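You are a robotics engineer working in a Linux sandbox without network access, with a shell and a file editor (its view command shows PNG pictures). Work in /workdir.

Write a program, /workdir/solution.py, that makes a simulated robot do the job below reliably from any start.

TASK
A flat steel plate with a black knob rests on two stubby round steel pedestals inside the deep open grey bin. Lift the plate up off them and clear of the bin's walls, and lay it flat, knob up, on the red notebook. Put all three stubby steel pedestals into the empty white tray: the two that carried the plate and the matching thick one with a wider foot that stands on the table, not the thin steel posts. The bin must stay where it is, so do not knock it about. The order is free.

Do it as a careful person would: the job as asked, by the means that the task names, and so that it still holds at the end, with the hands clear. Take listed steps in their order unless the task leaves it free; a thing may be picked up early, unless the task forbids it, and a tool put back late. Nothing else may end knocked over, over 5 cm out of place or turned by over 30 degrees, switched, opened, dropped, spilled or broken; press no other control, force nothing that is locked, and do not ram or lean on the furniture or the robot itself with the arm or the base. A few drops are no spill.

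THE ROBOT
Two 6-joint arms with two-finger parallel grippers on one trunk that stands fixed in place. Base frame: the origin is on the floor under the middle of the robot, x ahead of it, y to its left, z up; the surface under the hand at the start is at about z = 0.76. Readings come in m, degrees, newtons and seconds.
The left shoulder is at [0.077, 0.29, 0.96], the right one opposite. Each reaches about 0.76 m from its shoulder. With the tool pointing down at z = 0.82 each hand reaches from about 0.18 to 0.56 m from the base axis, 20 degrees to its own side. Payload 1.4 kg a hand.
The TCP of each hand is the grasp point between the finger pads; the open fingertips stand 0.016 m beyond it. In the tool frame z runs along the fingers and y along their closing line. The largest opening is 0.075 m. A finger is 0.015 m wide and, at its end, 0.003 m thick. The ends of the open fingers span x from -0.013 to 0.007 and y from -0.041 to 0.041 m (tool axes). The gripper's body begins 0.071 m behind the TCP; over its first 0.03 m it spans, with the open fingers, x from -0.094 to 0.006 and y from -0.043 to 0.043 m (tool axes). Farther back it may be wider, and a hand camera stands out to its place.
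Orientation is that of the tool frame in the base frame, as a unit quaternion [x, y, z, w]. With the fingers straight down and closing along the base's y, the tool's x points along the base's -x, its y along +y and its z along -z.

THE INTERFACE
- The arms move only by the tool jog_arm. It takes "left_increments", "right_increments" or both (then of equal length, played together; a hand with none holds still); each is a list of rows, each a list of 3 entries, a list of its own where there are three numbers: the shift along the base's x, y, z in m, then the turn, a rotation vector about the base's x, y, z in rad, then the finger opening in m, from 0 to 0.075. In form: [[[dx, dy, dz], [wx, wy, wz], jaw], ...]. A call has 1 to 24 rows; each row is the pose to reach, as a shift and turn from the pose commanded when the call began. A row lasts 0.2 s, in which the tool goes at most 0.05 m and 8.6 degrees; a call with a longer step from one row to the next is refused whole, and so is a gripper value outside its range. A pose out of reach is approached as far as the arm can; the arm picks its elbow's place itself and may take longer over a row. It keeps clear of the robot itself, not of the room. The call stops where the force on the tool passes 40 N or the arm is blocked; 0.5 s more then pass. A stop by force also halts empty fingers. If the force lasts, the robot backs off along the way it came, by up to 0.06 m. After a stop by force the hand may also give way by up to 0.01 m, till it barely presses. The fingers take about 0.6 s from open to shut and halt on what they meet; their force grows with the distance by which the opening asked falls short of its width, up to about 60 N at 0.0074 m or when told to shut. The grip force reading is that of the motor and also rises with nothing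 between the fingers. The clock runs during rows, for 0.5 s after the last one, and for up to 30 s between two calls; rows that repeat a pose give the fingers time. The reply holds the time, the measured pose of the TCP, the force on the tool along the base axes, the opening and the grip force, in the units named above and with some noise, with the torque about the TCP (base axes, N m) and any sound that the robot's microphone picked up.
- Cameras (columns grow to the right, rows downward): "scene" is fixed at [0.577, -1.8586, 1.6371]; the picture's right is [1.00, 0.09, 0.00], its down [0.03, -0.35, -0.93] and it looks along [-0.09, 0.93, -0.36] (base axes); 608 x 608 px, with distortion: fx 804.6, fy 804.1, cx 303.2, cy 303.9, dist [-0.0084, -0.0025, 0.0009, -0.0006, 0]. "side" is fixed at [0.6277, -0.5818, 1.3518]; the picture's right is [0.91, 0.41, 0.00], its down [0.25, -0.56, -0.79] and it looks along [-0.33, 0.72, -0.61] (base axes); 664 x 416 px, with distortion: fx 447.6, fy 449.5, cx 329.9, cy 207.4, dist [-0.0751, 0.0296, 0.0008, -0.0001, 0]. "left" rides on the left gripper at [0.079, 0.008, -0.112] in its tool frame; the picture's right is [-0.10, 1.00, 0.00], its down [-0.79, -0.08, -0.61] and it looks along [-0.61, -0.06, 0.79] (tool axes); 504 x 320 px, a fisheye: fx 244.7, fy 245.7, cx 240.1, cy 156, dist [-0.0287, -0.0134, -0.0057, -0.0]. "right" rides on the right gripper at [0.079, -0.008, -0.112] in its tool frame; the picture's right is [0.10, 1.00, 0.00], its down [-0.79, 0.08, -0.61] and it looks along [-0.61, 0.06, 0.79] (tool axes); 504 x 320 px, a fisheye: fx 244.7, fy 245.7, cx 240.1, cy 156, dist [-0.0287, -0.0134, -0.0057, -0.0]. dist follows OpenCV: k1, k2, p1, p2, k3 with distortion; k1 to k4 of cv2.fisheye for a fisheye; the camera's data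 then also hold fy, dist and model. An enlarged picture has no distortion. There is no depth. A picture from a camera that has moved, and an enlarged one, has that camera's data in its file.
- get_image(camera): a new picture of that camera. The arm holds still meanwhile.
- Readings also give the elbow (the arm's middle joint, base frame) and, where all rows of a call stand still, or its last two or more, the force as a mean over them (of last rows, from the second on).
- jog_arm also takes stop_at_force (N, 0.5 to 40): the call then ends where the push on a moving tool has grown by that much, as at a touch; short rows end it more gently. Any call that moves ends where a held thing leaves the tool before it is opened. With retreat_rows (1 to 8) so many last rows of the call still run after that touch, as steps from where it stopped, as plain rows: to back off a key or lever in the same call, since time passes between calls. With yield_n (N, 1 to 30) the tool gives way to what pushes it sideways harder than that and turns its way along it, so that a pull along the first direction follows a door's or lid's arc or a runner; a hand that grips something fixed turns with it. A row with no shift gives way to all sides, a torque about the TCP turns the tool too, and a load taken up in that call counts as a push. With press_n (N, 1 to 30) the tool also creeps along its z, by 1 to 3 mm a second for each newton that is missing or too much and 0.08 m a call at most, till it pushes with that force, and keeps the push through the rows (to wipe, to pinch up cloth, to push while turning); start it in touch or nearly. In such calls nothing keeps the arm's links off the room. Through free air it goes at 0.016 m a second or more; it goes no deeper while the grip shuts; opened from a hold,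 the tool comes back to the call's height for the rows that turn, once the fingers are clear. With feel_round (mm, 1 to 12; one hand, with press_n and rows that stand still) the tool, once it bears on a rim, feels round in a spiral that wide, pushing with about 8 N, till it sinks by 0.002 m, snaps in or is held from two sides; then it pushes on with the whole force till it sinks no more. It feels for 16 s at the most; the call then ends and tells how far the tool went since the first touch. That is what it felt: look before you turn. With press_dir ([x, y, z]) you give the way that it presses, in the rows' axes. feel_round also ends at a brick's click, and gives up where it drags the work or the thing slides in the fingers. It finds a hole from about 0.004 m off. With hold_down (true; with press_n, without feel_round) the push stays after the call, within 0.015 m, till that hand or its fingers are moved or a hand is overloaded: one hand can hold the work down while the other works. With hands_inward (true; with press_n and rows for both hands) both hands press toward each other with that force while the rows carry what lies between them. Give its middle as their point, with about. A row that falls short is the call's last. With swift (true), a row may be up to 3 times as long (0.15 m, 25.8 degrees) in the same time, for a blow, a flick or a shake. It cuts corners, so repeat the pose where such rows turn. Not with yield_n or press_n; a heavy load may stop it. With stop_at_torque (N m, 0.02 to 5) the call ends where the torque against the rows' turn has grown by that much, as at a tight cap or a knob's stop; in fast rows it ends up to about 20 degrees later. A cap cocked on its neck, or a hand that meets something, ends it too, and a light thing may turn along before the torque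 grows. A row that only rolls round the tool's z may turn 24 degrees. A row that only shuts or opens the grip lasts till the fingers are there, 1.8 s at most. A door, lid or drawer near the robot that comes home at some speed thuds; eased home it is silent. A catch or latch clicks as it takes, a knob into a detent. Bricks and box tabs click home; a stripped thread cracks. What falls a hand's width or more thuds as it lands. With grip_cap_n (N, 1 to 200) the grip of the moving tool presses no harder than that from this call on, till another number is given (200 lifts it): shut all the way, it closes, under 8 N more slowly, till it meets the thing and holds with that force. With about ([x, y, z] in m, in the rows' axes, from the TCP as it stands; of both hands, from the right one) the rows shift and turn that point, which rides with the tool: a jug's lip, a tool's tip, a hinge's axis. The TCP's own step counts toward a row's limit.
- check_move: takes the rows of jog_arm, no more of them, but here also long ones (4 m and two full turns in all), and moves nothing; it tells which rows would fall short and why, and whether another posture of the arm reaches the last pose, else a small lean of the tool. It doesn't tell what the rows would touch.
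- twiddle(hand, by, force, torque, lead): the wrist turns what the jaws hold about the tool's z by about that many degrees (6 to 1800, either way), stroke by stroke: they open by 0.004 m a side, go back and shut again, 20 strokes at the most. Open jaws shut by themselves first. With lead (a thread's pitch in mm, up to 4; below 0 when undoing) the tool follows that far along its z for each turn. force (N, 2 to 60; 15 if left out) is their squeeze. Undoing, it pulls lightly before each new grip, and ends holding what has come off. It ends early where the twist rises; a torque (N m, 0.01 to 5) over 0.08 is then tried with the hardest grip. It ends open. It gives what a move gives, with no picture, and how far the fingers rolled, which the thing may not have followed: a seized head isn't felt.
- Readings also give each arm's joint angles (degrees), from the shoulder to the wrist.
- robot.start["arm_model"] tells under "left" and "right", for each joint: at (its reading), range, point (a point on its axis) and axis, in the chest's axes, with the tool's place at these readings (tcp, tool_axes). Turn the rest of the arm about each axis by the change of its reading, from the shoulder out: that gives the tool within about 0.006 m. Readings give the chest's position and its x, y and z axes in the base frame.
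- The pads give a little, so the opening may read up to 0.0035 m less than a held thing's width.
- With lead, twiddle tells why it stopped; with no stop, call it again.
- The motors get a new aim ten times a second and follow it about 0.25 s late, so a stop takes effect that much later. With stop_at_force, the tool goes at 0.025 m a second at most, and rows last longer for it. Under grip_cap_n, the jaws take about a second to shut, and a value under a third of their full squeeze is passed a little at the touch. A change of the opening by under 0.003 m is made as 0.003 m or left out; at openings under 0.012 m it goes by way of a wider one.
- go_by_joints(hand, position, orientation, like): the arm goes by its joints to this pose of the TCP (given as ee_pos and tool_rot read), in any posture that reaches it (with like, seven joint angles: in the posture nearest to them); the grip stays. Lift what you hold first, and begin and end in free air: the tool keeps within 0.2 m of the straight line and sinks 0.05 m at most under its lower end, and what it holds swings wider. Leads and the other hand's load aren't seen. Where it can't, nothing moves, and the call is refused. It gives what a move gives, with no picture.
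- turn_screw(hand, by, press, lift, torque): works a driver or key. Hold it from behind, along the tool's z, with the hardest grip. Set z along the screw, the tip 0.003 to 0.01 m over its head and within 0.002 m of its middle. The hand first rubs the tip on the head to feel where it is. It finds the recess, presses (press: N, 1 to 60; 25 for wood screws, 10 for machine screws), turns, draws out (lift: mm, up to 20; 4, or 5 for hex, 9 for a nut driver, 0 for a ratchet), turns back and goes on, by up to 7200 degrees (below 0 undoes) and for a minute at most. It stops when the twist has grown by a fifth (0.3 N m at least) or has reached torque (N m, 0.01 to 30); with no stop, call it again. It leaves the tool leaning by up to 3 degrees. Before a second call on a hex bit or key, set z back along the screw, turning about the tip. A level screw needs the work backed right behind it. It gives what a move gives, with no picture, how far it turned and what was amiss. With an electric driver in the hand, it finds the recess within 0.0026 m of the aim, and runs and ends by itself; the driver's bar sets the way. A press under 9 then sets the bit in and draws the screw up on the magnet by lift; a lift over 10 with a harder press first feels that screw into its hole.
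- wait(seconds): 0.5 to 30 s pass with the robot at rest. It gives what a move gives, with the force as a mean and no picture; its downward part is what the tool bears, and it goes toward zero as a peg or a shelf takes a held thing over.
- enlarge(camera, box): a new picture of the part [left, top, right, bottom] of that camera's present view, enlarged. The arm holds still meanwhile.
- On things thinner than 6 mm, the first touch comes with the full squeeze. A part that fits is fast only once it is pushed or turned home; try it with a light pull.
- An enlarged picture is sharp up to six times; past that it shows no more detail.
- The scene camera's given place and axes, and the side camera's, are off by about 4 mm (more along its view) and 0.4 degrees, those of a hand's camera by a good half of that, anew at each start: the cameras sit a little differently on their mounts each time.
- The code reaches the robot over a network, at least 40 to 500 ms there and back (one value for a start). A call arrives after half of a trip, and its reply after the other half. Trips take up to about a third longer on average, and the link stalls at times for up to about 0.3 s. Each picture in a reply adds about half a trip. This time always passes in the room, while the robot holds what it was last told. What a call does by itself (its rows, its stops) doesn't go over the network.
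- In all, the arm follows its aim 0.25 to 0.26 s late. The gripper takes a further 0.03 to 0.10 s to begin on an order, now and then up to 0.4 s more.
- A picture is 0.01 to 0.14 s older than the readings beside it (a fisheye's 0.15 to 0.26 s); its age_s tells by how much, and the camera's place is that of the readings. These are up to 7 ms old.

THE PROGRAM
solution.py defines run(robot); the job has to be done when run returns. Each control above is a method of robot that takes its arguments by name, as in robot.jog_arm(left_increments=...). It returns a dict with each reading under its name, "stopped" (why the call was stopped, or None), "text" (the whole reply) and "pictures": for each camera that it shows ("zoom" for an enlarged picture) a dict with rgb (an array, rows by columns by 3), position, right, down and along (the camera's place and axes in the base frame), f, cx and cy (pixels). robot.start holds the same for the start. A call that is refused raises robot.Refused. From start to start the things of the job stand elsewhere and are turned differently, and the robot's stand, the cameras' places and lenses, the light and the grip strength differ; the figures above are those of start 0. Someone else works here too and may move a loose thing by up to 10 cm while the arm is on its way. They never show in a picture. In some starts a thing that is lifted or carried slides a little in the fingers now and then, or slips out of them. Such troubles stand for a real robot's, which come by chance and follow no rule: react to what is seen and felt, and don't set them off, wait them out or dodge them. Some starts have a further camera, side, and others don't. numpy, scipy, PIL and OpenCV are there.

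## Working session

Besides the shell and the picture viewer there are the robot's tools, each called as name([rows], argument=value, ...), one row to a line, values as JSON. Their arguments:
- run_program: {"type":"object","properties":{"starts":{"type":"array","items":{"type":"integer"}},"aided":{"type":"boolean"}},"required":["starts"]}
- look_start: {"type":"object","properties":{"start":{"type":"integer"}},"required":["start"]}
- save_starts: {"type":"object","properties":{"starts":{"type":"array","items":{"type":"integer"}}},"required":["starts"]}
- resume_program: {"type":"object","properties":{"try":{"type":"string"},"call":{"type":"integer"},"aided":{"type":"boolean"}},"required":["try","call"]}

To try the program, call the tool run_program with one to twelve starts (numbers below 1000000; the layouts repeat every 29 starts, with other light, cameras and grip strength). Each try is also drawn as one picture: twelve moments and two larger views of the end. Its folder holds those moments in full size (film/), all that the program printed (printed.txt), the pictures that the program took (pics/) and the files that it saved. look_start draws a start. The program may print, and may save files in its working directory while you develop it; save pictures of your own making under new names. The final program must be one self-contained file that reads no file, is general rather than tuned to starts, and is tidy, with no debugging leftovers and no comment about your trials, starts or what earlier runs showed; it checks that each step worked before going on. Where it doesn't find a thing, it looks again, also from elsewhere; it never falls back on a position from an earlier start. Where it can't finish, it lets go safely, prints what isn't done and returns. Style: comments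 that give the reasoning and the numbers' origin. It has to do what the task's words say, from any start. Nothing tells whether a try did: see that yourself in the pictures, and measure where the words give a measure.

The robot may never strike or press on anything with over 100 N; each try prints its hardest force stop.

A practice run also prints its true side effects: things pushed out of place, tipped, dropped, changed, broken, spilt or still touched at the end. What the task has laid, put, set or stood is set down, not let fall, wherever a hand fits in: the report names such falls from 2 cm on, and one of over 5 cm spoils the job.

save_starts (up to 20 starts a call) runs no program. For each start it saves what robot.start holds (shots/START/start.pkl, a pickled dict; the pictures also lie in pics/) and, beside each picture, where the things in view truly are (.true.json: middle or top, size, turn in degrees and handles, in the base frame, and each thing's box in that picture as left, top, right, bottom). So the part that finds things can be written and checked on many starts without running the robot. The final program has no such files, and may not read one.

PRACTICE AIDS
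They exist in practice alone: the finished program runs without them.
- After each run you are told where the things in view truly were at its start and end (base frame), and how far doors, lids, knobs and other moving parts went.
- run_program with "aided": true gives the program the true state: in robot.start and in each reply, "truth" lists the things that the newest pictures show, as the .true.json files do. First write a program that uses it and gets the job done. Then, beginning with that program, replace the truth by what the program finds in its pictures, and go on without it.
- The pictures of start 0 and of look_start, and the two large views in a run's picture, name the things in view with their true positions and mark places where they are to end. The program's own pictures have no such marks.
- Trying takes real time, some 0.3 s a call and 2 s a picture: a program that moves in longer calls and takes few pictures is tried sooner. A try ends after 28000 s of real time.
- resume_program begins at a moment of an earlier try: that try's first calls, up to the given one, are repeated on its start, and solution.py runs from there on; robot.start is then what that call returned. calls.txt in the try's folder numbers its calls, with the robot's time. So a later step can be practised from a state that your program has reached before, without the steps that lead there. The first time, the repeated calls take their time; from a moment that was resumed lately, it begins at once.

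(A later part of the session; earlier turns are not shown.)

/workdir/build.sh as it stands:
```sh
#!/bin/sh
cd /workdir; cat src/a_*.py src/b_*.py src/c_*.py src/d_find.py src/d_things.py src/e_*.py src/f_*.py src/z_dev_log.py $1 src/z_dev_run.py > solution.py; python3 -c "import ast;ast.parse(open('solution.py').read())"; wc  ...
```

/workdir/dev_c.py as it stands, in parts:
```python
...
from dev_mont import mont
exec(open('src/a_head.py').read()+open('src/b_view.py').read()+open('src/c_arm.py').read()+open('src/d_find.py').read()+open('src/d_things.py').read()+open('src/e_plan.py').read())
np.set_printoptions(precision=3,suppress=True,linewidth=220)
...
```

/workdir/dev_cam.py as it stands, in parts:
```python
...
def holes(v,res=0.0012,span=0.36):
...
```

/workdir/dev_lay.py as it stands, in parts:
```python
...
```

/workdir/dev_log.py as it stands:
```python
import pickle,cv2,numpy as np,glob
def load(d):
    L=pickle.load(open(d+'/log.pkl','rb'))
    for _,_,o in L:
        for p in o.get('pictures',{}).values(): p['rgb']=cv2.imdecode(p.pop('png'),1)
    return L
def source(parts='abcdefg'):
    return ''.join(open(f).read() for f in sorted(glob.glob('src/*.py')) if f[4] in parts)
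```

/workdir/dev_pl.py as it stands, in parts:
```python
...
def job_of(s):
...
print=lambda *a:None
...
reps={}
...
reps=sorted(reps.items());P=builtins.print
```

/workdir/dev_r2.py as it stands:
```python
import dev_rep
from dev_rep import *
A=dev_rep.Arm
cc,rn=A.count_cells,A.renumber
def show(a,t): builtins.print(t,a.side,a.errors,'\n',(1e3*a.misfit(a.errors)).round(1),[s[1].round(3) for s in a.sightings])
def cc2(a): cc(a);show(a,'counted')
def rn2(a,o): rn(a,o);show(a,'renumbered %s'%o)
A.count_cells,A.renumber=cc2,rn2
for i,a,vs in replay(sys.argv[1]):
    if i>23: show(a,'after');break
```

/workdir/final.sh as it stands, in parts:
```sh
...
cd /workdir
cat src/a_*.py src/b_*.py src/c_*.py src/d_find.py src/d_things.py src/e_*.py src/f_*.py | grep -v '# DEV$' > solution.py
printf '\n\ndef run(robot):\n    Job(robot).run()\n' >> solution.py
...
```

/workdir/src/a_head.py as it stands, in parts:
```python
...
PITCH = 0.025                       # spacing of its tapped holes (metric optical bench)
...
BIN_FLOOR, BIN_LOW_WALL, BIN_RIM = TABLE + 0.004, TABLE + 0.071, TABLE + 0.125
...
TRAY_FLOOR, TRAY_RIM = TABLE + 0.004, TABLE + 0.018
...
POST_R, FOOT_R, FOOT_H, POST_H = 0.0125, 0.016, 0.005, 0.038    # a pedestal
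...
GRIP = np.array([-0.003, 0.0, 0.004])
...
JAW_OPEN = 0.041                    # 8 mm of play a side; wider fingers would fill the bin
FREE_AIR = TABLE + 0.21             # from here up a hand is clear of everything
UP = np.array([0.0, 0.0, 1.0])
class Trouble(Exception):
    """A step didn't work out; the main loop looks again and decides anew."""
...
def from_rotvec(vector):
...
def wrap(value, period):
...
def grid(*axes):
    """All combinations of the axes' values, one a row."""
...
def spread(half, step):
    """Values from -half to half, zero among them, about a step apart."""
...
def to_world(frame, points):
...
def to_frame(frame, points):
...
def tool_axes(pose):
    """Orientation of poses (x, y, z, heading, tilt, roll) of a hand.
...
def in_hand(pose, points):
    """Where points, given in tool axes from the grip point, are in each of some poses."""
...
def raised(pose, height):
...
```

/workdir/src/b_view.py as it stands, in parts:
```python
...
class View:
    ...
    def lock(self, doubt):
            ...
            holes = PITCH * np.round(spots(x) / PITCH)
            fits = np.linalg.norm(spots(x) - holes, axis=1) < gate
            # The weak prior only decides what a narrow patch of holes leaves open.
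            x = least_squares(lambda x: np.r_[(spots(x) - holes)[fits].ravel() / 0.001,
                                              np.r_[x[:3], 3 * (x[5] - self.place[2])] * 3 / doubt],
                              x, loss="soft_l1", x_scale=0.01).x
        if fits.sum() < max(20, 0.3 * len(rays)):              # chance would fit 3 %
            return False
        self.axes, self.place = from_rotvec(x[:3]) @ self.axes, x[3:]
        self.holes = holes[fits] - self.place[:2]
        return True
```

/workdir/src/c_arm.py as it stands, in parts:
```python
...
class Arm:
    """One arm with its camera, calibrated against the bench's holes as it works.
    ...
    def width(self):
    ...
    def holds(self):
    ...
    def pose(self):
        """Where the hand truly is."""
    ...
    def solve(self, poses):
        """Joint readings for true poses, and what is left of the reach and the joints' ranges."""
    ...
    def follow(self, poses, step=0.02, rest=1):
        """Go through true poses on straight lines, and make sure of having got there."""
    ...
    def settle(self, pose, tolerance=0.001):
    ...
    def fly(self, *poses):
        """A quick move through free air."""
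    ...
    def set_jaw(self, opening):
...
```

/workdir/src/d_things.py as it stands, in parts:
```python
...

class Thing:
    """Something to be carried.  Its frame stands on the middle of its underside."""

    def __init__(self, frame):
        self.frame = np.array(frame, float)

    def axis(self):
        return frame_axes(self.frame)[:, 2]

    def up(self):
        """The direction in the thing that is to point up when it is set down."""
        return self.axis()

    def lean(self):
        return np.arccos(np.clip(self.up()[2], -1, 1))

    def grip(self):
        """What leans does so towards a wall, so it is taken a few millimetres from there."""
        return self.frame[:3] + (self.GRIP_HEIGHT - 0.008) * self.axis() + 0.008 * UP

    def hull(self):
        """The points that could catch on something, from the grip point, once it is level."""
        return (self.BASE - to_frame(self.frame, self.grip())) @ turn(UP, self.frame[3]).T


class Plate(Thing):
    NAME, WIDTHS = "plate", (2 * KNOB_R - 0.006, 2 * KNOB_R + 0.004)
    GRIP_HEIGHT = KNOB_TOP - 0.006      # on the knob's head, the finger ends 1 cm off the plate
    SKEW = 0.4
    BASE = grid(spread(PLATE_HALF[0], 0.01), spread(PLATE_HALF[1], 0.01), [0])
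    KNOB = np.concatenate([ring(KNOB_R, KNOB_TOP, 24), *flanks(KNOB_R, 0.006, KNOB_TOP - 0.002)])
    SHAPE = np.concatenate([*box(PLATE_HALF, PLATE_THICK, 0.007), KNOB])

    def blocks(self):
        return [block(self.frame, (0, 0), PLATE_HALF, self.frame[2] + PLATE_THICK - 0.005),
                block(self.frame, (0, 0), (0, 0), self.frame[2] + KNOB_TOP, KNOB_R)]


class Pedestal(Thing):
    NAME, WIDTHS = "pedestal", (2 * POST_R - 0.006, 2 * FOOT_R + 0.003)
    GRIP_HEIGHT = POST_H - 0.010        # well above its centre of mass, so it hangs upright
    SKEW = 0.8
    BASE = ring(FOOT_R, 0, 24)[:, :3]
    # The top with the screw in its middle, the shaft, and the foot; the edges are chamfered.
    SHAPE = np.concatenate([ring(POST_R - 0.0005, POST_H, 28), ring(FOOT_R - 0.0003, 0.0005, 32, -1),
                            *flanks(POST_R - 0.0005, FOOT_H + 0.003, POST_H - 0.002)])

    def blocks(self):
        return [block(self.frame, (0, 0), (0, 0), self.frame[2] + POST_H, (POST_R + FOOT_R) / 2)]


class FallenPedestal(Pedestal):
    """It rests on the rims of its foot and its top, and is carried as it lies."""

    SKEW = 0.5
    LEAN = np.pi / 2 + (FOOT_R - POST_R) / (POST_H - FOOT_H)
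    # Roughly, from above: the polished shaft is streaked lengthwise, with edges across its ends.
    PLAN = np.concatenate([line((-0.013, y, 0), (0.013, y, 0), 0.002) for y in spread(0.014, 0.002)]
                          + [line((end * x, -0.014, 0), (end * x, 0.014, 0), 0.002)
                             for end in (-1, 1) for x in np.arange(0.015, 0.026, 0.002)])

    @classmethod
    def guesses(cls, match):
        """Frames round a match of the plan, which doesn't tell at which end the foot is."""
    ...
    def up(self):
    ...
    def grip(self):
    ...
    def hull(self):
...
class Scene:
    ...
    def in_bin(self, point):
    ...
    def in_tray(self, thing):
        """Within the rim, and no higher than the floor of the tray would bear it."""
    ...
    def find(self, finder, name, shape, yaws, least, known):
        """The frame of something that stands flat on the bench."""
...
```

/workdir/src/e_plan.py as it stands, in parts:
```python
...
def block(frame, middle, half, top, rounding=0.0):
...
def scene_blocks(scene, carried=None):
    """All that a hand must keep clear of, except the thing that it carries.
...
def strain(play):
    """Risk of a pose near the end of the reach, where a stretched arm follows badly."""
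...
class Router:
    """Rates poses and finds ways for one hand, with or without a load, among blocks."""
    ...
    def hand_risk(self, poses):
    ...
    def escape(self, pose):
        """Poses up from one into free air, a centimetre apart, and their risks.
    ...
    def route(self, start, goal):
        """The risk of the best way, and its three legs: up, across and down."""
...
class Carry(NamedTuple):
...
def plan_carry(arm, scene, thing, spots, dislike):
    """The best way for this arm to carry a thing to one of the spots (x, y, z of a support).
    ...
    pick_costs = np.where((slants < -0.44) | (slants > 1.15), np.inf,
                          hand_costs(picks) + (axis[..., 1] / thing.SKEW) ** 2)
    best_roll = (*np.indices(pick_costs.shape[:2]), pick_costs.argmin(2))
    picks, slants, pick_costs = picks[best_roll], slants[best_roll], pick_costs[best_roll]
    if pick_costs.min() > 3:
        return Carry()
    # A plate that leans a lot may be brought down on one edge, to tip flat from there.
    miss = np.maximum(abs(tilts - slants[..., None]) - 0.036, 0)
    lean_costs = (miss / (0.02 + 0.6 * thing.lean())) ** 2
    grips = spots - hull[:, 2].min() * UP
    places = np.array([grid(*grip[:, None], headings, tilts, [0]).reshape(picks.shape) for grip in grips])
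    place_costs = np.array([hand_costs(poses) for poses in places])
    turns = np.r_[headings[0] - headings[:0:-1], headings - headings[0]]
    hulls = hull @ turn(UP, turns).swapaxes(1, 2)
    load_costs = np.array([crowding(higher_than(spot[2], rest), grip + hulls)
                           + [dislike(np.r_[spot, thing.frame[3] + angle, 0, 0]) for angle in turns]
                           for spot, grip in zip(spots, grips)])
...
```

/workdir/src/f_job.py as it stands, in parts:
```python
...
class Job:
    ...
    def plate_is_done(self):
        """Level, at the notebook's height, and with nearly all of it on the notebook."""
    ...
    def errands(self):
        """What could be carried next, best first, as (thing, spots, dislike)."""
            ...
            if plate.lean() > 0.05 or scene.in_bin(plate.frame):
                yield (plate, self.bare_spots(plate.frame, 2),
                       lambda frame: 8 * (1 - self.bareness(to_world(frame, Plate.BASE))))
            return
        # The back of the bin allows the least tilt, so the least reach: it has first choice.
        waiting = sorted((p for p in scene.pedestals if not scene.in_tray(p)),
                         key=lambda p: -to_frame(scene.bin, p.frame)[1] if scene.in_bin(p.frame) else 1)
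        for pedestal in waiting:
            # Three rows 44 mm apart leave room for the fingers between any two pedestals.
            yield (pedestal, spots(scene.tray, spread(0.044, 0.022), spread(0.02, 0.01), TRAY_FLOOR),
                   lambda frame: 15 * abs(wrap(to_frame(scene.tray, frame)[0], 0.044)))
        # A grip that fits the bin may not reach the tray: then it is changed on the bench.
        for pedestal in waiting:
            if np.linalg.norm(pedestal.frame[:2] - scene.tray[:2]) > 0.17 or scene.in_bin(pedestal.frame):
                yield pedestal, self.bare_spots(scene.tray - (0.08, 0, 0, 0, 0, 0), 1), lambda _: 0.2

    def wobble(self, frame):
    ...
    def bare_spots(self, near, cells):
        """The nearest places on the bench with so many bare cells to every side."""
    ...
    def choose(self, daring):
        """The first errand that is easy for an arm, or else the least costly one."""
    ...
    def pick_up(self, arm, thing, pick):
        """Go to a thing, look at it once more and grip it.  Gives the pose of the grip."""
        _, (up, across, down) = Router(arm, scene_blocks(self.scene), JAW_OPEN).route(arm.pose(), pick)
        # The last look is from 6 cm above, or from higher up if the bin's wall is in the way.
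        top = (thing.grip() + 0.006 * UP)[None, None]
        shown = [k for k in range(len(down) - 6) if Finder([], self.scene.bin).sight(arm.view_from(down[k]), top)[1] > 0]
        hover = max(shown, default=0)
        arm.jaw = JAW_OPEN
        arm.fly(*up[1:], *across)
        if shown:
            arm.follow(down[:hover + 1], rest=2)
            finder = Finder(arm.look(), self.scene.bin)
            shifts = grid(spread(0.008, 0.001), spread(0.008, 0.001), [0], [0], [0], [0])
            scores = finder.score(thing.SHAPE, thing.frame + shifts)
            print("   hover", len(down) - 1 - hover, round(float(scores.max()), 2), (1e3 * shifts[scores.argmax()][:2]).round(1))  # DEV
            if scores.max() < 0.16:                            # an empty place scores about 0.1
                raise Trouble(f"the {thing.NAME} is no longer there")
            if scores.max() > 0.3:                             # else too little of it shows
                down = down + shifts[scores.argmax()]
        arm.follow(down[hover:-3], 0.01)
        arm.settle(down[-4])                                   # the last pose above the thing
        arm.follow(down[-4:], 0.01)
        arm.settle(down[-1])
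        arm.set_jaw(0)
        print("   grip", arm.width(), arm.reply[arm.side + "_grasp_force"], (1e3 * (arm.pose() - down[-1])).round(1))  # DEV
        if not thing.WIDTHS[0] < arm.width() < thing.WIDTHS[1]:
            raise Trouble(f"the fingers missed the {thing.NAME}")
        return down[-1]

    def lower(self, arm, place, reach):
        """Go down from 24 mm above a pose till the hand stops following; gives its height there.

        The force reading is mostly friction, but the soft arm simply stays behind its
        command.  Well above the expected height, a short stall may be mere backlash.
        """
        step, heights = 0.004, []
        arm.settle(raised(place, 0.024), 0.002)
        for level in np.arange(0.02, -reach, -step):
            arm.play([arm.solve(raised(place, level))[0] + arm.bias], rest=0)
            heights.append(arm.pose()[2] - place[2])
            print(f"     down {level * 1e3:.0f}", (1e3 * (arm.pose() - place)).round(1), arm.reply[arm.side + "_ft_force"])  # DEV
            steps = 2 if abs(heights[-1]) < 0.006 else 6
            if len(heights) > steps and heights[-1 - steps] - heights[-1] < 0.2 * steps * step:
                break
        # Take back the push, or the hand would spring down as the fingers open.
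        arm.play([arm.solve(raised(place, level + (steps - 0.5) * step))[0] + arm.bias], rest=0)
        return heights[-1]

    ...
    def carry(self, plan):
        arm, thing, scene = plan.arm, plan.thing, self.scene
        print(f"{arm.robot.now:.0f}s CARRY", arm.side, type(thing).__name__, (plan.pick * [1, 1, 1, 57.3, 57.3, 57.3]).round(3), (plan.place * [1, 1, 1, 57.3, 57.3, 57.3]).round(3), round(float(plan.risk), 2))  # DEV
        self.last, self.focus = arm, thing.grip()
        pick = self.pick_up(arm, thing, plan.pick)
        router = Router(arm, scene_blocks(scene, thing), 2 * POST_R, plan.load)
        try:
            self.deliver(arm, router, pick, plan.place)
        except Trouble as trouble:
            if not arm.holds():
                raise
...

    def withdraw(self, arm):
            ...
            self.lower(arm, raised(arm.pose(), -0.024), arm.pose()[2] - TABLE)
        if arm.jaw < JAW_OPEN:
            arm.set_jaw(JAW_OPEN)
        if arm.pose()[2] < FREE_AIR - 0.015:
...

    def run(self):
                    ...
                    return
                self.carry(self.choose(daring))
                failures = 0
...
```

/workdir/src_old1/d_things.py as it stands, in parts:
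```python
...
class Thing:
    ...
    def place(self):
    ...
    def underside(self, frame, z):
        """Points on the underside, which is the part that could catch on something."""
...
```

```bash
cd /workdir && export OMP_NUM_THREADS=1 OPENBLAS_NUM_THREADS=1 && python3 - <<'EOF'
import re
p='src/b_view.py';s=open(p).read()
old="""        self.axes, self.place = from_rotvec(x[:3]) @ self.axes, x[3:]
        self.holes = holes[fits] - self.place[:2]
        return True
"""
new="""        self.holes = holes[fits] - x[3:5]
        # The fit trades tilt for place, and may so have wandered into the next cell.
        x[3:5] = self.place[:2] + wrap(x[3:5] - self.place[:2], PITCH)
        self.axes, self.place = from_rotvec(x[:3]) @ self.axes, x[3:]
        return True
"""
assert old in s;open(p,'w').write(s.replace(old,new))
EOF
python3 dev_r2.py runs/016_start28 | tail -7 | cut -c1-150
python3 - <<'EOF'
import glob,re,numpy as np
R=[]
for f in sorted(glob.glob('runs/01[0-4]*/notes.txt')):
    t=open(f).read();t=t[t.find('offset scores'):]
    for m in re.finditer(r'lock (\d+)\] \[([^\]]*)\]',t): R.append((f[5:-10],int(m[1]),np.array(m[2].split(),float)))
A=np.array([r[2] for r in R]);print(len(A),np.percentile(abs(A),[50,90,99,100],axis=0).round(1))
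for r in R:
    if abs(r[2][:3]).max()>6 or abs(r[2][3:]).max()>25: print(r)
EOF
cat dev_p6.py
```

```text
   [left lock 49] [-2.   2.1 -3.3  8.8  1.1  2.4]
after left [ 0.003  0.009  0.007 -0.019 -0.001 -0.002  0.001 -0.014 -0.    -0.014 -0.01   0.006 -0.003 -0.005  0.001] 
 [[ 0.5  0.5 -0.  -2.  -4.   0.9]
 [-1.7 -1.1 -1.1  4.9  2.5 -2. ]
 [ 0.4 -0.1  0.1  6.4  4.1  0. ]
 [-1.4  1.4 -0.4  5.   1.3  2.9]
 [ 0.2 -0.1  0.2 -1.2 -0.1 -0.6]] [array([0.151, 0.529, 1.058]), array([0.285, 0.092, 1.073]), array([0.387, 0.213, 1.066]), array([0.32 , 0.309, 1.07
exec(open('dev_pl.py').read())
for B,s in [reps[int(a)] for a in sys.argv[1:]]:
  row=[]
  for x,y in [(x,y) for x in(-.04,.04) for y in (-.09,-.05,0,.05,.09)]+[(0,-.09),(0,.09)]:
        J=job_of(s);sc=J.scene;sc.plate=Plate(sc.book+[0,0,.013,0,0,0]);th=Pedestal(sc.bin+[x,y,.004,0,0,0]);sc.pedestals=[th]
        best=Carry()
        for thing,spots,dis in J.errands():
            for arm in (J.right,J.left):
                c=plan_carry(arm,sc,th,spots[::3],dis)
                if c.cost<best.cost: best=c
            if best.risk<.3: break
        row.append(' ---- ' if best.arm is None else '%s%s%4.2f'%(best.arm.side[0],'T' if abs(best.place[2]-.792)<.0025 else 'b',min(best.risk,9)))
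  P(B,*row,flush=True)Traceback (most recent call last):
  File "<stdin>", line 6, in <module>
ValueError: setting an array element with a sequence. The requested array has an inhomogeneous shape after 1 dimensions. The detected shape was (1043,) + inhomogeneous part.
```

```bash
cd /workdir && python3 - <<'EOF'
import glob,re,numpy as np
R=[]
for f in sorted(glob.glob('runs/01[0-4]*/notes.txt')):
    t=open(f).read();t=t[t.find('offset scores'):]
    for m in re.finditer(r'lock (\d+)\] \[([^\]]*)\]',t):
        if len(m[2].split())==6: R.append((f[5:-10],int(m[1]),np.array(m[2].split(),float)))
A=np.array([r[2] for r in R]);print(len(A),np.percentile(abs(A),[50,90,99,100],axis=0).round(1))
for r in R:
    if abs(r[2][:3]).max()>5 or abs(r[2][3:]).max()>20: print(r)
EOF
cat dev_pl.py
```

```text
970 [[0.4 0.7 0.3 1.  0.8 1.5]
 [1.  1.4 0.7 2.6 2.3 3.3]
 [2.7 2.6 1.5 5.9 4.4 4.8]
 [5.1 5.5 3.2 7.5 7.2 6.7]]
('011_start10', 76, array([-5.1,  5.5,  1. , -2.3,  2.1,  3.7]))
import pickle,time,sys,builtins
from dev_log import source
from dev_lay import truth
exec(source('abcdef'))
np.set_printoptions(precision=3,suppress=True,linewidth=200)
def job_of(s):
    T=truth(s);st=pickle.load(open(f'shots/{s}/start.pkl','rb'))
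    class Rb: start=st
    J=Job(Rb);sc=J.scene
    f=lambda t:np.r_[t.get('centre',t.get('top'))[:2],.76,np.radians(t['yaw']),0,0]
    sc.bin=f(T['parts bin']);sc.tray=f(T.get('drying tray') or T['traytop']);sc.book=f(T['notebook'])
    sc.plate=Plate(sc.bin+[0,-.005,.042,0,0,0])
    sc.pedestals=[Pedestal([*p[:2],.76,0,0,0]) for p in T['peds'] if p[2]<.78]
    sc.bare={(i,j) for i in range(int(round((sc.bin[0]-.1375)/PITCH+.1)),int((sc.bin[0]+.06)/PITCH)+1) for j in range(-22,20) if not any(inside(f,np.add(h,.004),np.array([i*PITCH,j*PITCH,.76])) for f,h in((sc.bin,BIN_HALF),(sc.tray,TRAY_HALF),(sc.book,BOOK_HALF)))}
    return J
print=lambda *a:None
def simulate(J,daring=.6,steps=9):
    sc=J.scene;out=[]
    for k in range(steps):
        if not J.undone(): break
        try: c=J.choose(daring)
        except Trouble as e: out.append('FAIL');break
        th=c.thing;d=np.degrees
        out.append('%s%s t%.0f>%.0f h%.0f>%.0f %.2f/%.2f'%(c.arm.side[0],th.NAME[:2],d(c.pick[4]),d(c.place[4]),d(c.pick[3]),d(c.place[3]),c.cost,c.risk))
        was=sc.in_bin(th.frame) and th is sc.plate
        if isinstance(th,FallenPedestal):
            R=turn(UP,c.place[3]-c.pick[3]);th.frame[:3]=c.place[:3]+R@(th.frame[:3]-th.grip());th.frame[4:]=R[:2,:2]@th.frame[4:]
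        else: th.frame=np.r_[c.place[:2],in_hand(c.place,c.load)[:,2].min(),th.frame[3]+c.place[3]-c.pick[3],0,0]
        if was: sc.pedestals+=[Pedestal(sc.bin+[0,y,.004,0,0,0]) for y in (-.05,0)]
    return out
reps={}
for s in range(29): reps.setdefault(tuple(truth(s)['parts bin']['centre'][:2]),s)
reps=sorted(reps.items());P=builtins.print
```

```bash
cd /workdir && python3 - <<'EOF'
import glob,re,numpy as np,ast
F=[];O=[]
for f in sorted(glob.glob('runs/0*/notes.txt')):
    t=open(f).read()
    for m in re.finditer(r'cells (\[\[.*\]\])',t):
        a=np.array(ast.literal_eval(m[1]));F.append(abs(a-a.round()).max())
    for m in re.finditer(r'offset scores \[([^\]]*)\]',t):
        a=np.array(m[1].split(),float);O.append(a[1]/a[0])
print(len(F),np.sort(F)[-12:].round(2),len(O),np.sort(O)[-10:].round(2))
EOF
cat > dev_p9.py <<'EOF'
"""share of fallen pedestals in the bin that can be gripped"""
exec(open('dev_pl.py').read())
rng=np.random.default_rng(int(sys.argv[1]))
def fallen(sc,touch):
    while True:
        yaw=rng.uniform(0,2*np.pi);way=np.exp(1j*yaw);lean=1j*FallenPedestal.LEAN*way
        th=FallenPedestal([0,0,BIN_FLOOR+FOOT_R*.995,0,lean.real,lean.imag])
        h=th.hull()+th.grip();lo,hi=h[:,:2].min(0),h[:,:2].max(0)
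        room=np.array([.0705,.113]);a,b=-room-lo,room-hi
        p=rng.uniform(a,b)
        if touch:
            k=0 if rng.random()<.65 else 1;p[k]=(a,b)[rng.integers(2)][k]
        th.frame[:2]=sc.bin[:2]+p
        return th,np.degrees(yaw)
for n in range(int(sys.argv[2])):
    B,s=reps[rng.integers(9)];J=job_of(s);sc=J.scene;sc.plate=Plate(sc.book+[0,0,.013,0,0,0])
    th,yaw=fallen(sc,n%4>0);sc.pedestals=[th];best=Carry();t=time.time()
    for thing,spots,dis in J.errands():
        for arm in (J.right,J.left):
            c=plan_carry(arm,sc,th,spots[::3],dis)
            if c.cost<best.cost and c.risk<1.5: best=c
        if best.risk<.6: break
    rel=(th.grip()-sc.bin[:3])[:2]
    if best.arm is None: P(B,rel,'yaw%4.0f'%yaw,'----',flush=True)
    else: P(B,rel,'yaw%4.0f'%yaw,best.arm.side[0],np.degrees(best.pick[3:]).round(),'skew %.0f'%np.degrees(np.arcsin(abs((th.axis()@tool_axes(best.pick))[1]))),'risk %.2f'%best.risk,'T' if sc.in_tray(FallenPedestal(np.r_[best.place[:3]-.023*th.axis()-.005*UP,th.frame[3:]])) else 'bench',flush=True)
EOF
export OMP_NUM_THREADS=1 OPENBLAS_NUM_THREADS=1; (timeout 560 python3 dev_p9.py 1 24 > v/p9a.txt &  timeout 560 python3 dev_p9.py 2 24 > v/p9b.txt; wait); cat v/p9a.txt v/p9b.txt | sed 's/  */ /g' | sort
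```

```text
38 [0.09 0.09 0.09 0.09 0.09 0.1  0.1  0.12 0.14 0.14 0.16 0.32] 28 [0.73 0.74 0.76 0.76 0.76 0.8  0.8  0.84 0.87 0.88]
(0.45, -0.1) [ 0.043 -0.06 ] yaw 216 r [ 55. 36. -21.] skew 20 risk 1.23 T
(0.45, -0.1) [ 0.045 -0.067] yaw 237 ----
(0.45, -0.1) [-0.006 -0.022] yaw 18 r [70. 24. 0.] skew 52 risk 0.27 T
(0.45, -0.1) [-0.049 0.054] yaw 75 ----
(0.45, -0.1) [-0.055 -0.087] yaw 99 ----
(0.45, -0.15) [ 0.026 -0.036] yaw 94 r [ 90. 16. -10.] skew 5 risk 0.15 T
(0.45, -0.15) [-0.043 0.051] yaw 312 r [-15. 0. 0.] skew 33 risk 0.53 T
(0.45, -0.15) [0.043 0.038] yaw 135 ----
(0.45, -0.2) [-0.045 -0.013] yaw 300 r [-25. 4. -21.] skew 30 risk 0.63 T
(0.45, -0.2) [0.038 0.063] yaw 308 r [-90. -8. 21.] skew 32 risk 0.46 bench
(0.5, -0.1) [-0.015 -0.094] yaw 228 r [75. -4. 0.] skew 27 risk 0.65 bench
(0.5, -0.1) [-0.033 0.094] yaw 39 ----
(0.5, -0.1) [-0.053 -0.087] yaw 248 ----
(0.5, -0.1) [0.021 0.083] yaw 9 ----
(0.5, -0.1) [0.027 0.086] yaw 221 ----
(0.5, -0.1) [0.046 0.048] yaw 181 ----
(0.5, -0.1) [0.052 0.024] yaw 298 ----
(0.5, -0.15) [ 0.021 -0.099] yaw 184 ----
(0.5, -0.15) [ 0.052 -0.021] yaw 306 ----
(0.5, -0.15) [-0.03 0.081] yaw 342 ----
(0.5, -0.15) [-0.045 0.01 ] yaw 10 r [5. 0. 0.] skew 5 risk 0.15 bench
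(0.5, -0.15) [-0.045 0.041] yaw 353 r [0. 4. 0.] skew 7 risk 0.15 bench
(0.5, -0.15) [0.013 0.085] yaw 307 r [-80. 0. 15.] skew 24 risk 0.35 bench
(0.5, -0.15) [0.047 0.063] yaw 112 ----
(0.5, -0.2) [ 0.045 -0.079] yaw 188 ----
(0.5, -0.2) [-0.012 0.006] yaw 67 r [80. 16. 5.] skew 13 risk 0.16 T
(0.5, -0.2) [-0.02 -0.014] yaw 2 r [ 0. 12. 0.] skew 2 risk 0.44 T
(0.5, -0.2) [-0.033 0.096] yaw 101 ----
(0.5, -0.2) [-0.046 0.023] yaw 62 r [25. 0. 15.] skew 33 risk 0.58 bench
(0.5, -0.2) [0.056 0.072] yaw 280 ----
(0.55, -0.1) [ 0.021 -0.02 ] yaw 213 r [ 65. 36. -10.] skew 32 risk 0.41 T
(0.55, -0.1) [ 0.054 -0.042] yaw 71 ----
(0.55, -0.1) [ 0.055 -0.041] yaw 282 ----
(0.55, -0.1) [-0.045 0.007] yaw 58 r [20. 4. 21.] skew 32 risk 0.56 bench
(0.55, -0.1) [0.052 0.075] yaw 54 ----
(0.55, -0.15) [ 0.029 -0.069] yaw 107 r [-70. 48. 10.] skew 1 risk 0.20 T
(0.55, -0.15) [ 0.042 -0.054] yaw 182 ----
(0.55, -0.15) [ 0.048 -0.062] yaw 109 ----
(0.55, -0.15) [ 0.054 -0.055] yaw 2 ----
(0.55, -0.15) [-0.002 0.066] yaw 310 r [100. 48. -5.] skew 29 risk 0.43 T
(0.55, -0.15) [-0.043 0.091] yaw 40 ----
(0.55, -0.2) [ 0.008 -0.088] yaw 152 r [-75. 48. 0.] skew 47 risk 0.38 T
(0.55, -0.2) [ 0.037 -0.087] yaw 76 r [ 85. 4. -26.] skew 5 risk 0.39 bench
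(0.55, -0.2) [-0.024 -0.094] yaw 221 ----
(0.55, -0.2) [-0.047 0.029] yaw 165 r [0. 4. 5.] skew 14 risk 0.21 bench
(0.55, -0.2) [-0.05 0.051] yaw 283 ----
(0.55, -0.2) [0.044 0.066] yaw 164 ----
(0.55, -0.2) [0.056 0.073] yaw 279 ----
```

```bash
cd /workdir && cat > dev_p10.py <<'EOF'
exec(open('dev_pl.py').read())
tilts, headings = np.radians(np.arange(-24, 50, 8)), np.radians(np.arange(-120, 121, 10))
for B,s in [reps[int(a)] for a in sys.argv[1:]]:
    J=job_of(s);sc=J.scene;sc.plate=Plate(sc.book+[0,0,.013,0,0,0]);sc.pedestals=[];P(B)
    for y in (.06,.03,0,-.03,-.06):
        row=[]
        for x in (-.045,-.03,-.015,0,.015,.03):
            picks=grid([sc.bin[0]+x],[sc.bin[1]+y],[BIN_FLOOR+.0186],headings,tilts,spread(.45,.15));picks[:,2]+=.006*abs(picks[:,5])
            risk=np.min([Router(a,scene_blocks(sc),JAW_OPEN).hand_risk(picks)+.5*strain(a.solve(raised(picks,.06))[1]) for a in (J.left,J.right)],0)
            Y=tool_axes(picks)[:,:,1];t=''
            for yaw in np.radians(np.arange(0,180,22.5)):
                r=risk[abs(Y@[np.cos(yaw),np.sin(yaw),0])<.5].min();t+='#' if r<.3 else '+' if r<.7 else '.'
            row.append(t)
        P('%5.2f'%y,*row,flush=True)
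EOF
export OMP_NUM_THREADS=1 OPENBLAS_NUM_THREADS=1; (timeout 560 python3 dev_p10.py 0 2 4 > v/p9a.txt &  timeout 560 python3 dev_p10.py 6 8 > v/p9b.txt; wait); cat v/p9a.txt v/p9b.txt
```

```text
(0.45, -0.2)
 0.06 ##....+# ##.++++# ...####. ...###+. ..+###.. ..+###..
 0.03 ##+...+# ##+++++# ...####. ...####. ...###.. ...###..
 0.00 ##+...+# ##+++++# ..+####. ...###+. ...###+. ...####.
-0.03 ##+...+# ##+++++# ..####+. ..#####. ..#####. ..#####.
-0.06 ##+...+# ##+++++# ..####+. ..#####. ..#####. ..+####.
(0.45, -0.1)
 0.06 ##....+# ##..+++# ...+###. ...###+. ..+###.. ..++++..
 0.03 ##+...+# ##+++++# ...####. ...####. ...###.. ...###..
 0.00 ##+...+# ##+###+# ..+####. ...###+. ...###+. ...####.
-0.03 ##+...+# ##+###+# ..####+. ..#####. ..#####. ..#####.
-0.06 ##+...+# ##+###+# ..####+. ..#####. ..#####. ..+####.
(0.5, -0.15)
 0.06 ##....+# ##.++++# ...####. ...###+. ..+###.. ..+###..
 0.03 ##+...+# ##+++++# ...####. ...####. ...###.. ...###..
 0.00 ##+...+# ##+++++# ..+####. ...###+. ...###+. ...####.
-0.03 ##+...+# ##+##++# ..####+. ..#####. ..#####. ..#####.
-0.06 ##+...+# ##+++++# ..####+. ..#####. ..#####. ..+####.
(0.55, -0.2)
 0.06 ##....+# ##.++++# ...####. ...###+. ..+###.. ..+###..
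 0.03 ##+...+# ##+++++# ...####. ...####. ...###.. ..+###..
 0.00 ##+...+# ##+++++# ..+####. ...###+. ...###+. ...####.
-0.03 ##+...+# ##+++++# ..####+. ..####+. ..#####. ..#####.
-0.06 ##+....# ##+++++# ..####.. ..####+. ..#####. ..+####.
(0.55, -0.1)
 0.06 ++.....+ ++....++ ...####. ...###+. ..+###.. ..+###..
 0.03 ##....+# ##....+# ...####. ...####. ...###.. ...###..
 0.00 ##....+# ##+++++# ...###+. ...###+. ...###+. ...####.
-0.03 ##.....# ##+++++# ..####+. ..####.. ..#####. ..#####.
-0.06 ++.....+ ##++++.# ..####.. ..####+. ..####+. ..+####.
```

```bash
cd /workdir && cp -r src src_old2 && python3 - <<'EOF'
def sub(p,old,new):
    s=open(p).read();assert s.count(old)==1,(p,old,s.count(old));open(p,'w').write(s.replace(old,new))
sub('src/a_head.py','''FREE_AIR =''','''JAW_NARROW = 0.002                  # shut, without squeezing: a single tip to push with
FREE_AIR =''')
sub('src/d_things.py','''class Thing:
    """Something to be carried.  Its frame stands on the middle of its underside."""
''','''class Thing:
    """Something to be carried.  Its frame stands on the middle of its underside.

    Each kind gives its edges (SHAPE), the outline of its underside (BASE), the readings of
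    the jaw in a sound grip (WIDTHS; the pads give by 3.5 mm), and two angles at which a plan
    becomes poor: SKEW, of the closing line from square to its axis, and DROOP, of the thing
    from level as it is set down.
    """
''')
sub('src/d_things.py','''    SKEW = 0.4
''','''    SKEW, DROOP = 0.4, 0.02
''')
sub('src/d_things.py','''    SKEW = 0.8
''','''    SKEW, DROOP = 0.8, 0.3              # it rights itself from a lean of up to 0.7
''')
sub('src/d_things.py','''    SKEW = 0.5
''','''    SKEW = 0.38                         # from 0.6 on it no longer fits between the fingers
''')
sub('src/d_things.py','''    def blocks(self):
        return [block(self.frame, (0, 0), (0, 0), self.frame[2] + POST_H, (POST_R + FOOT_R) / 2)]
''','''    def crest(self):
        """The highest point above its centre of mass."""
        return self.frame[:3] + POST_H * UP

    def blocks(self):
        return [block(self.frame, (0, 0), (0, 0), self.frame[2] + POST_H, (POST_R + FOOT_R) / 2)]
''')
sub('src/d_things.py','''    def hull(self):
        return to_world(self.frame, np.r_[''','''    def crest(self):
        return self.frame[:3] + 0.018 * self.axis() + POST_R * UP

    def hull(self):
        return to_world(self.frame, np.r_[''')
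sub('src/e_plan.py','(0.02 + 0.6 * thing.lean())','(thing.DROOP + 0.6 * thing.lean())')
s=open('src/e_plan.py').read().rstrip('\n')+'''


def plan_drag(arm, scene, pedestal):
    """The best way for this arm to draw a pedestal off the bin's walls, with a fingertip on it."""
    # One that lies across the bin can be gripped only in the half next to the robot.
    way = (scene.bin[:3] - (0.04 * pedestal.axis()[0] ** 2, 0, 0) - pedestal.grip()) * (1, 1, 0)
    way /= np.linalg.norm(way)
    # The farther behind the crest the finger comes down, the farther it rolls the pedestal.
    table = grid([0, 0.003, 0.006], spread(2.1, 0.17), np.arange(-0.42, 0.85, 0.14), spread(0.63, 0.09))
    behind, starts = table[:, :1], np.c_[np.zeros((len(table), 3)), table[:, 1:]]
    corners = in_hand(starts, grid([-0.01, 0.007], [-0.004, 0.004], [0.016]) - GRIP)
    lowness = np.exp(-corners[..., 2:] / 0.002)
    starts[:, :3] = pedestal.crest() - behind * way - (lowness * corners).sum(1) / lowness.sum(1)
    ends = starts + np.r_[0.04 * way, 0, 0, 0]
    router = Router(arm, scene_blocks(scene, pedestal), JAW_NARROW)
    costs = router.hand_risk(starts) + router.hand_risk(ends) + 100 * (0.006 - behind[:, 0])
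    best = Carry()
    for k in costs.argsort()[:6]:
        risk = max(*router.hand_risk(np.array([starts[k], ends[k]])),
                   *(router.escape(pose)[1][-1] for pose in (starts[k], ends[k])))
        if costs[k] + risk < best.cost:
            best = Carry(costs[k] + risk, risk, arm, pedestal, starts[k], ends[k])
    return best
'''
open('src/e_plan.py','w').write(s)
EOF
cat > dev_p11.py <<'EOF'
"""share of fallen pedestals at the walls that can be dragged"""
exec(open('dev_p9.py').read().split('for n in range')[0])
for n in range(int(sys.argv[2])):
    B,s=reps[rng.integers(9)];J=job_of(s);sc=J.scene;sc.plate=Plate(sc.book+[0,0,.013,0,0,0])
    th,yaw=fallen(sc,True);sc.pedestals=[th];t=time.time()
    best=min((plan_drag(a,sc,th) for a in (J.left,J.right)),key=lambda c:c.cost)
    rel=(th.grip()-sc.bin[:3])[:2]
    if best.arm is None: P(B,rel,'yaw%4.0f'%yaw,'----');continue
    P(B,rel,'yaw%4.0f'%yaw,best.arm.side[0],np.degrees(best.pick[3:]).round(),'risk %.2f cost %.2f'%(best.risk,best.cost),'%.0fs'%(time.time()-t),flush=True)
EOF
export OMP_NUM_THREADS=1 OPENBLAS_NUM_THREADS=1; (timeout 560 python3 dev_p11.py 1 20 > v/p9a.txt &  timeout 560 python3 dev_p11.py 2 20 > v/p9b.txt; wait); cat v/p9a.txt v/p9b.txt | sed 's/  */ /g' | sort
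```

```text
(0.45, -0.1) [-0.046 -0.027] yaw 297 r [100. 32. 15.] risk 0.40 cost 0.95 4s
(0.45, -0.1) [-0.054 0.052] yaw 184 r [ 0. 0. 21.] risk 0.08 cost 0.18 4s
(0.45, -0.1) [0.052 0.034] yaw 54 r [ 90. 24. -21.] risk 0.48 cost 1.09 4s
(0.45, -0.15) [ 0.053 -0.023] yaw 348 r [ 90. 0. -21.] risk 0.28 cost 0.48 4s
(0.45, -0.15) [-0.043 -0.049] yaw 48 r [100. 8. 21.] risk 0.15 cost 0.34 5s
(0.45, -0.15) [0.053 0.033] yaw 347 r [-90. 0. 21.] risk 0.24 cost 0.52 4s
(0.45, -0.2) [ 0.053 -0.084] yaw 64 r [ 90. 0. -26.] risk 0.21 cost 0.43 4s
(0.45, -0.2) [-0.004 0.096] yaw 101 r [-90. 0. -5.] risk 0.27 cost 1.16 4s
(0.45, -0.2) [-0.026 0.092] yaw 195 r [ 0. 16. 26.] risk 0.29 cost 1.23 4s
(0.45, -0.2) [-0.046 -0.074] yaw 4 r [ 0. 0. -26.] risk 0.09 cost 0.22 4s
(0.45, -0.2) [-0.054 0.056] yaw 107 r [ 0. 0. 15.] risk 0.36 cost 0.95 5s
(0.45, -0.2) [0.03 0.097] yaw 88 r [-80. 0. 21.] risk 0.33 cost 1.30 4s
(0.45, -0.2) [0.055 0.051] yaw 283 r [-100. -24. 21.] risk 0.23 cost 0.48 4s
(0.5, -0.1) [ 0.019 -0.096] yaw 3 r [90. 0. -5.] risk 0.28 cost 0.89 4s
(0.5, -0.1) [-0.054 -0.079] yaw 188 r [ 0. 0. -21.] risk 0.07 cost 0.17 4s
(0.5, -0.1) [0.021 0.096] yaw 184 r [-80. 0. 15.] risk 1.01 cost 2.72 4s
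(0.5, -0.1) [0.052 0.011] yaw 337 r [-90. 0. 21.] risk 0.48 cost 0.79 4s
(0.5, -0.15) [ 0.017 -0.086] yaw 38 r [90. 0. -5.] risk 0.11 cost 0.23 4s
(0.5, -0.15) [ 0.043 -0.081] yaw 161 r [ 90. 0. -21.] risk 0.12 cost 0.24 4s
(0.5, -0.15) [-0.044 0.063] yaw 308 r [ 0. 0. 21.] risk 0.12 cost 0.29 4s
(0.5, -0.15) [-0.054 0.068] yaw 186 r [ 0. 0. 26.] risk 0.07 cost 0.16 4s
(0.5, -0.15) [0.013 0.085] yaw 307 r [-90. 0. 0.] risk 0.30 cost 1.23 4s
(0.5, -0.15) [0.027 0.086] yaw 221 r [-80. 0. 21.] risk 0.41 cost 1.14 4s
(0.5, -0.15) [0.044 0.066] yaw 164 r [-90. 0. 21.] risk 0.15 cost 0.34 4s
(0.5, -0.15) [0.052 0.081] yaw 342 r [-90. 0. 21.] risk 0.27 cost 0.59 4s
(0.5, -0.2) [0.051 0.054] yaw 42 r [-90. 0. 21.] risk 0.10 cost 0.26 4s
(0.55, -0.1) [ 0.017 -0.087] yaw 77 r [ 90. 0. -10.] risk 0.19 cost 0.39 3s
(0.55, -0.1) [ 0.038 -0.094] yaw 242 r [ 90. 0. -21.] risk 0.12 cost 0.25 4s
(0.55, -0.1) [ 0.045 -0.073] yaw 170 r [100. -24. -21.] risk 0.11 cost 0.25 3s
(0.55, -0.1) [-0.043 0.059] yaw 318 r [ 0. 0. 31.] risk 0.10 cost 0.24 4s
(0.55, -0.1) [-0.046 -0.065] yaw 65 r [ 0. 8. -10.] risk 0.64 cost 1.77 4s
(0.55, -0.1) [-0.053 -0.07 ] yaw 188 r [10. 0. 10.] risk 0.36 cost 0.93 4s
(0.55, -0.1) [-0.054 -0.013] yaw 174 r [ 0. 8. 15.] risk 0.81 cost 2.27 4s
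(0.55, -0.15) [-0.042 0.094] yaw 68 r [ 0. 0. 31.] risk 0.37 cost 0.93 4s
(0.55, -0.15) [-0.046 0.005] yaw 298 r [0. 8. 0.] risk 0.95 cost 2.85 4s
(0.55, -0.15) [-0.054 -0.069] yaw 107 r [ 0. 0. -10.] risk 0.88 cost 1.80 4s
(0.55, -0.15) [0.044 0.052] yaw 194 r [-90. 0. 21.] risk 0.15 cost 0.36 4s
(0.55, -0.15) [0.051 0.002] yaw 36 r [-90. 0. 21.] risk 0.49 cost 0.73 3s
(0.55, -0.2) [ 0.043 -0.02 ] yaw 213 r [ 90. 0. -21.] risk 0.38 cost 0.55 3s
(0.55, -0.2) [ 0.053 -0.005] yaw 14 r [ 90. 0. -21.] risk 0.40 cost 0.63 4s
```

```bash
cd /workdir && python3 - <<'EOF'
def sub(p,old,new):
    s=open(p).read();assert s.count(old)==1,(p,old,s.count(old));open(p,'w').write(s.replace(old,new))
f='src/f_job.py'
sub(f,'''        if best.arm is None:
            raise Trouble("there is no safe way to go on")
        return best

    # ---- carrying
    def pick_up(self, arm, thing, pick):
        """Go to a thing, look at it once more and grip it.  Gives the pose of the grip."""
        _, (up, across, down) = Router(arm, scene_blocks(self.scene), JAW_OPEN).route(arm.pose(), pick)
''','''        return best

    def work(self, daring):
        """Carry the next thing; or, if no grip fits, make room for one."""
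        scene, plan = self.scene, self.choose(daring)
        if plan.arm is not None:
            return self.carry(plan)
        # A standing pedestal may topple when it is drawn, so that is the last resort.
        stuck = [p for p in scene.pedestals if scene.in_bin(p.frame) and self.plate_is_done()
                 and (isinstance(p, FallenPedestal) or daring > 1.4)]
        plans = [plan_drag(arm, scene, p) for p in stuck for arm in (self.left, self.right)]
        plan = min([plan, *plans], key=lambda plan: plan.cost)
        if plan.risk > 2 * daring:                             # it has to work close to a wall
            raise Trouble("there is no safe way to go on")
        return self.drag(plan)

    # ---- carrying
    def approach(self, plan, jaw):
        """Go to a thing and look at it once more.  Gives the last 3 cm of the way to it."""
        arm, thing = plan.arm, plan.thing
        self.last, self.focus = arm, thing.grip()
        _, (up, across, down) = Router(arm, scene_blocks(self.scene), jaw).route(arm.pose(), plan.pick)
''')
sub(f,'''        arm.jaw = JAW_OPEN
        arm.fly(*up[1:], *across)''','''        arm.jaw = jaw
        arm.fly(*up[1:], *across)''')
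sub(f,'''        arm.follow(down[hover:-3], 0.01)
        arm.settle(down[-4])                                   # the last pose above the thing
        arm.follow(down[-4:], 0.01)
        arm.settle(down[-1])
        arm.set_jaw(0)
        print("   grip", arm.width(), arm.reply[arm.side + "_grasp_force"], (1e3 * (arm.pose() - down[-1])).round(1))  # DEV
        if not thing.WIDTHS[0] < arm.width() < thing.WIDTHS[1]:
            raise Trouble(f"the fingers missed the {thing.NAME}")
        return down[-1]
''','''        arm.follow(down[hover:-3], 0.01)
        arm.settle(down[-4])                                   # the last pose above the thing
        return down[-4:]

    def pick_up(self, plan):
        """Gives the pose of the grip."""
        arm, thing, down = plan.arm, plan.thing, self.approach(plan, JAW_OPEN)
        arm.follow(down, 0.01)
        arm.settle(down[-1])
        arm.set_jaw(0)
        print("   grip", arm.width(), arm.reply[arm.side + "_grasp_force"], (1e3 * (arm.pose() - down[-1])).round(1))  # DEV
        if not thing.WIDTHS[0] < arm.width() < thing.WIDTHS[1]:
            raise Trouble(f"the fingers missed the {thing.NAME}")
        return down[-1]

    def drag(self, plan):
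        """Slowly, or the pedestal would roll on to the other wall."""
        print(f"{plan.arm.robot.now:.0f}s CARRY DRAG", plan.arm.side, plan.thing.frame.round(3), (plan.pick * [1, 1, 1, 57.3, 57.3, 57.3]).round(3), (plan.place - plan.pick)[:2].round(3), round(float(plan.risk), 2))  # DEV
        arm, down = plan.arm, self.approach(plan, JAW_NARROW)
        arm.follow(down[:-1], 0.01)
        arm.settle(down[-2])
        # Asked for 6 mm more than it can go, the soft arm rests on it with a few newtons.
        start = raised(down[-1], -0.006)
        arm.follow([down[-2], start], 0.004)
        print("     press", (1e3 * (arm.pose() - down[-1])).round(1), arm.reply[arm.side + "_ft_force"])  # DEV
        arm.follow([start, start + plan.place - plan.pick], 0.002)
        print("     drawn", (1e3 * (arm.pose() - down[-1])).round(1), arm.reply[arm.side + "_ft_force"])  # DEV
''')
sub(f,'''        self.last, self.focus = arm, thing.grip()
        pick = self.pick_up(arm, thing, plan.pick)
''','''        pick = self.pick_up(plan)
''')
sub(f,'''        if arm.jaw < JAW_OPEN:
''','''        if arm.jaw == 0:
''')
sub(f,'self.carry(self.choose(daring))','self.work(daring)')
sub(f,'''            # Three rows 44 mm apart leave room for the fingers between any two pedestals.
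            yield (pedestal, spots(scene.tray, spread(0.044, 0.022), spread(0.02, 0.01), TRAY_FLOOR),
                   lambda frame: 15 * abs(wrap(to_frame(scene.tray, frame)[0], 0.044)))
''','''            # Three rows 44 mm apart leave room for the fingers between any two pedestals.
            # The far row is filled first if it can be: the near one is open to any grip.
            yield (pedestal, spots(scene.tray, spread(0.044, 0.022), spread(0.02, 0.01), TRAY_FLOOR),
                   lambda frame: (15 * abs(wrap(to_frame(scene.tray, frame)[0], 0.044))
                                  + (scene.tray[0] + 0.044 - frame[0])))
''')
sub(f,'''                yield pedestal, self.bare_spots(scene.tray - (0.08, 0, 0, 0, 0, 0), 1), lambda _: 0.2
''','''                yield pedestal, self.bare_spots(scene.tray - (0.05, 0, 0, 0, 0, 0), 1), lambda _: 0.4
''')
EOF
cat > src/z_dev_drop2.py <<'EOF'

def inject():
    """practice only: drop bin pedestals from high up again and again"""
    play, deliver = Arm.play, Job.deliver
    st = dict(n=0, z=9, rng=None)
    def deliver2(self, arm, router, start, place):
        if st["rng"] is None:
            st["rng"] = np.random.default_rng(int(self.robot.start["pictures"]["left"]["rgb"].sum()))
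        st["z"] = 9
        if st["n"] < DROPS and len(router.load) < 100 and self.scene.in_bin(start):
            st["z"] = st["rng"].uniform(0.86, 0.90)
        try:
            return deliver(self, arm, router, start, place)
        finally:
            st["z"] = 9
    def play2(self, *a, **k):
        play(self, *a, **k)
        if self.pose()[2] > st["z"] and self.holds():
            st["n"] += 1; st["z"] = 9
            print("INJECTED drop at", self.pose().round(3))
            self.set_jaw(0.036); self.set_jaw(0)
            raise Trouble("dropped on purpose")
    Arm.play, Job.deliver = play2, deliver2
DROPS = 4
inject()
EOF
sed -i 's/try: c=J.choose(daring)/c=J.choose(daring)/; s/except Trouble as e: out.append(.FAIL.);break/if c.arm is None: out.append("FAIL");break/' dev_pl.py dev_p3.py
export OMP_NUM_THREADS=1 OPENBLAS_NUM_THREADS=1; (timeout 570 python3 dev_p3.py 0 2 4 6 8 10 12 14 > v/p9a.txt &  timeout 570 python3 dev_p3.py 16 18 20 22 24 26 28 > v/p9b.txt; wait); cat v/p9a.txt v/p9b.txt
```

```text
0 rpl t28>28 h95>5 0.23/0.04 | lpl t-4>-4 h85>-10 0.15/0.03 | rpe t24>28 h90>20 0.23/0.03 | rpe t16>20 h90>5 0.38/0.07 | lpe t32>28 h-20>0 0.37/0.08 39s
2 lpl t28>28 h-30>-35 0.33/0.06 | rpe t24>28 h90>20 0.23/0.03 | rpe t16>20 h90>5 0.37/0.07 | lpe t48>44 h-45>0 0.57/0.08 32s
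4 rpl t32>32 h95>5 0.25/0.03 | lpl t20>20 h0>-45 0.17/0.05 | rpe t28>32 h90>15 0.26/0.03 | rpe t24>24 h90>5 0.40/0.08 | lpe t40>36 h0>5 0.46/0.08 36s
6 rpl t48>48 h100>25 0.61/0.09 | rpe t24>28 h90>20 0.23/0.03 | rpe t16>20 h90>5 0.38/0.07 | lpe t28>28 h-40>0 0.31/0.08 27s
8 rpl t28>28 h20>20 0.32/0.06 | lpl t24>24 h-40>55 0.23/0.05 | rpe t24>28 h90>20 0.36/0.04 | rpe t28>28 h80>0 0.46/0.08 | lpe t48>44 h-20>0 0.64/0.11 23s
10 rpl t48>48 h95>50 0.63/0.13 | rpe t24>28 h90>20 0.23/0.03 | rpe t16>20 h90>5 0.38/0.07 | lpe t28>28 h-35>0 0.31/0.08 29s
12 rpl t32>32 h0>5 0.25/0.03 | lpl t24>24 h-40>30 0.19/0.05 | rpe t32>36 h85>25 0.39/0.05 | rpe t28>28 h80>35 0.49/0.08 | rpe t40>44 h50>40 0.60/0.13 25s
14 lpl t32>32 h-30>90 0.66/0.07 | rpe t24>28 h90>35 0.34/0.04 | rpe t36>40 h90>20 0.42/0.05 | lpe t28>28 h-30>40 0.36/0.08 23s
16 rpl t28>28 h0>50 0.15/0.03 | lpl t8>8 h-5>-15 0.09/0.04 | rpe t24>28 h85>45 0.35/0.04 | rpe t28>28 h80>5 0.45/0.07 | lpe t16>16 h-100>5 0.41/0.09 30s
18 lpl t28>28 h-30>-55 0.34/0.06 | rpe t24>28 h90>20 0.23/0.03 | rpe t16>20 h90>5 0.37/0.07 | lpe t24>24 h-50>0 0.30/0.08 32s
20 rpl t24>24 h5>30 0.11/0.03 | lpl t12>12 h-10>-15 0.11/0.04 | rpe t20>20 h90>40 0.19/0.03 | rpe t16>20 h90>-10 0.38/0.07 | lpe t24>24 h-45>0 0.28/0.07 41s
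22 rpl t48>48 h90>5 0.46/0.04 | lpl t20>20 h-10>10 0.16/0.05 | rpe t40>44 h85>20 0.58/0.11 | rpe t32>36 h80>10 0.54/0.07 | lpe t44>40 h0>0 0.51/0.08 31s
24 rpl t20>20 h90>0 0.15/0.03 | lpl t20>20 h-10>-20 0.16/0.05 | rpe t20>20 h90>20 0.18/0.03 | rpe t12>12 h90>-5 0.36/0.08 | lpe t28>28 h-25>-5 0.32/0.08 31s
26 rpl t28>28 h20>20 0.21/0.03 | lpl t12>12 h-15>-10 0.10/0.04 | rpe t28>32 h90>20 0.28/0.03 | rpe t28>32 h85>0 0.44/0.07 | lpe t44>40 h-20>-5 0.52/0.08 38s
28 lpl t28>28 h-30>20 0.32/0.06 | rpe t24>28 h90>20 0.22/0.03 | rpe t16>20 h90>5 0.37/0.07 | lpe t48>44 h-45>0 0.53/0.08 28s
```

```bash
cd /workdir && ./build.sh src/z_dev_drop2.py
```

```text
1538 solution.py
```

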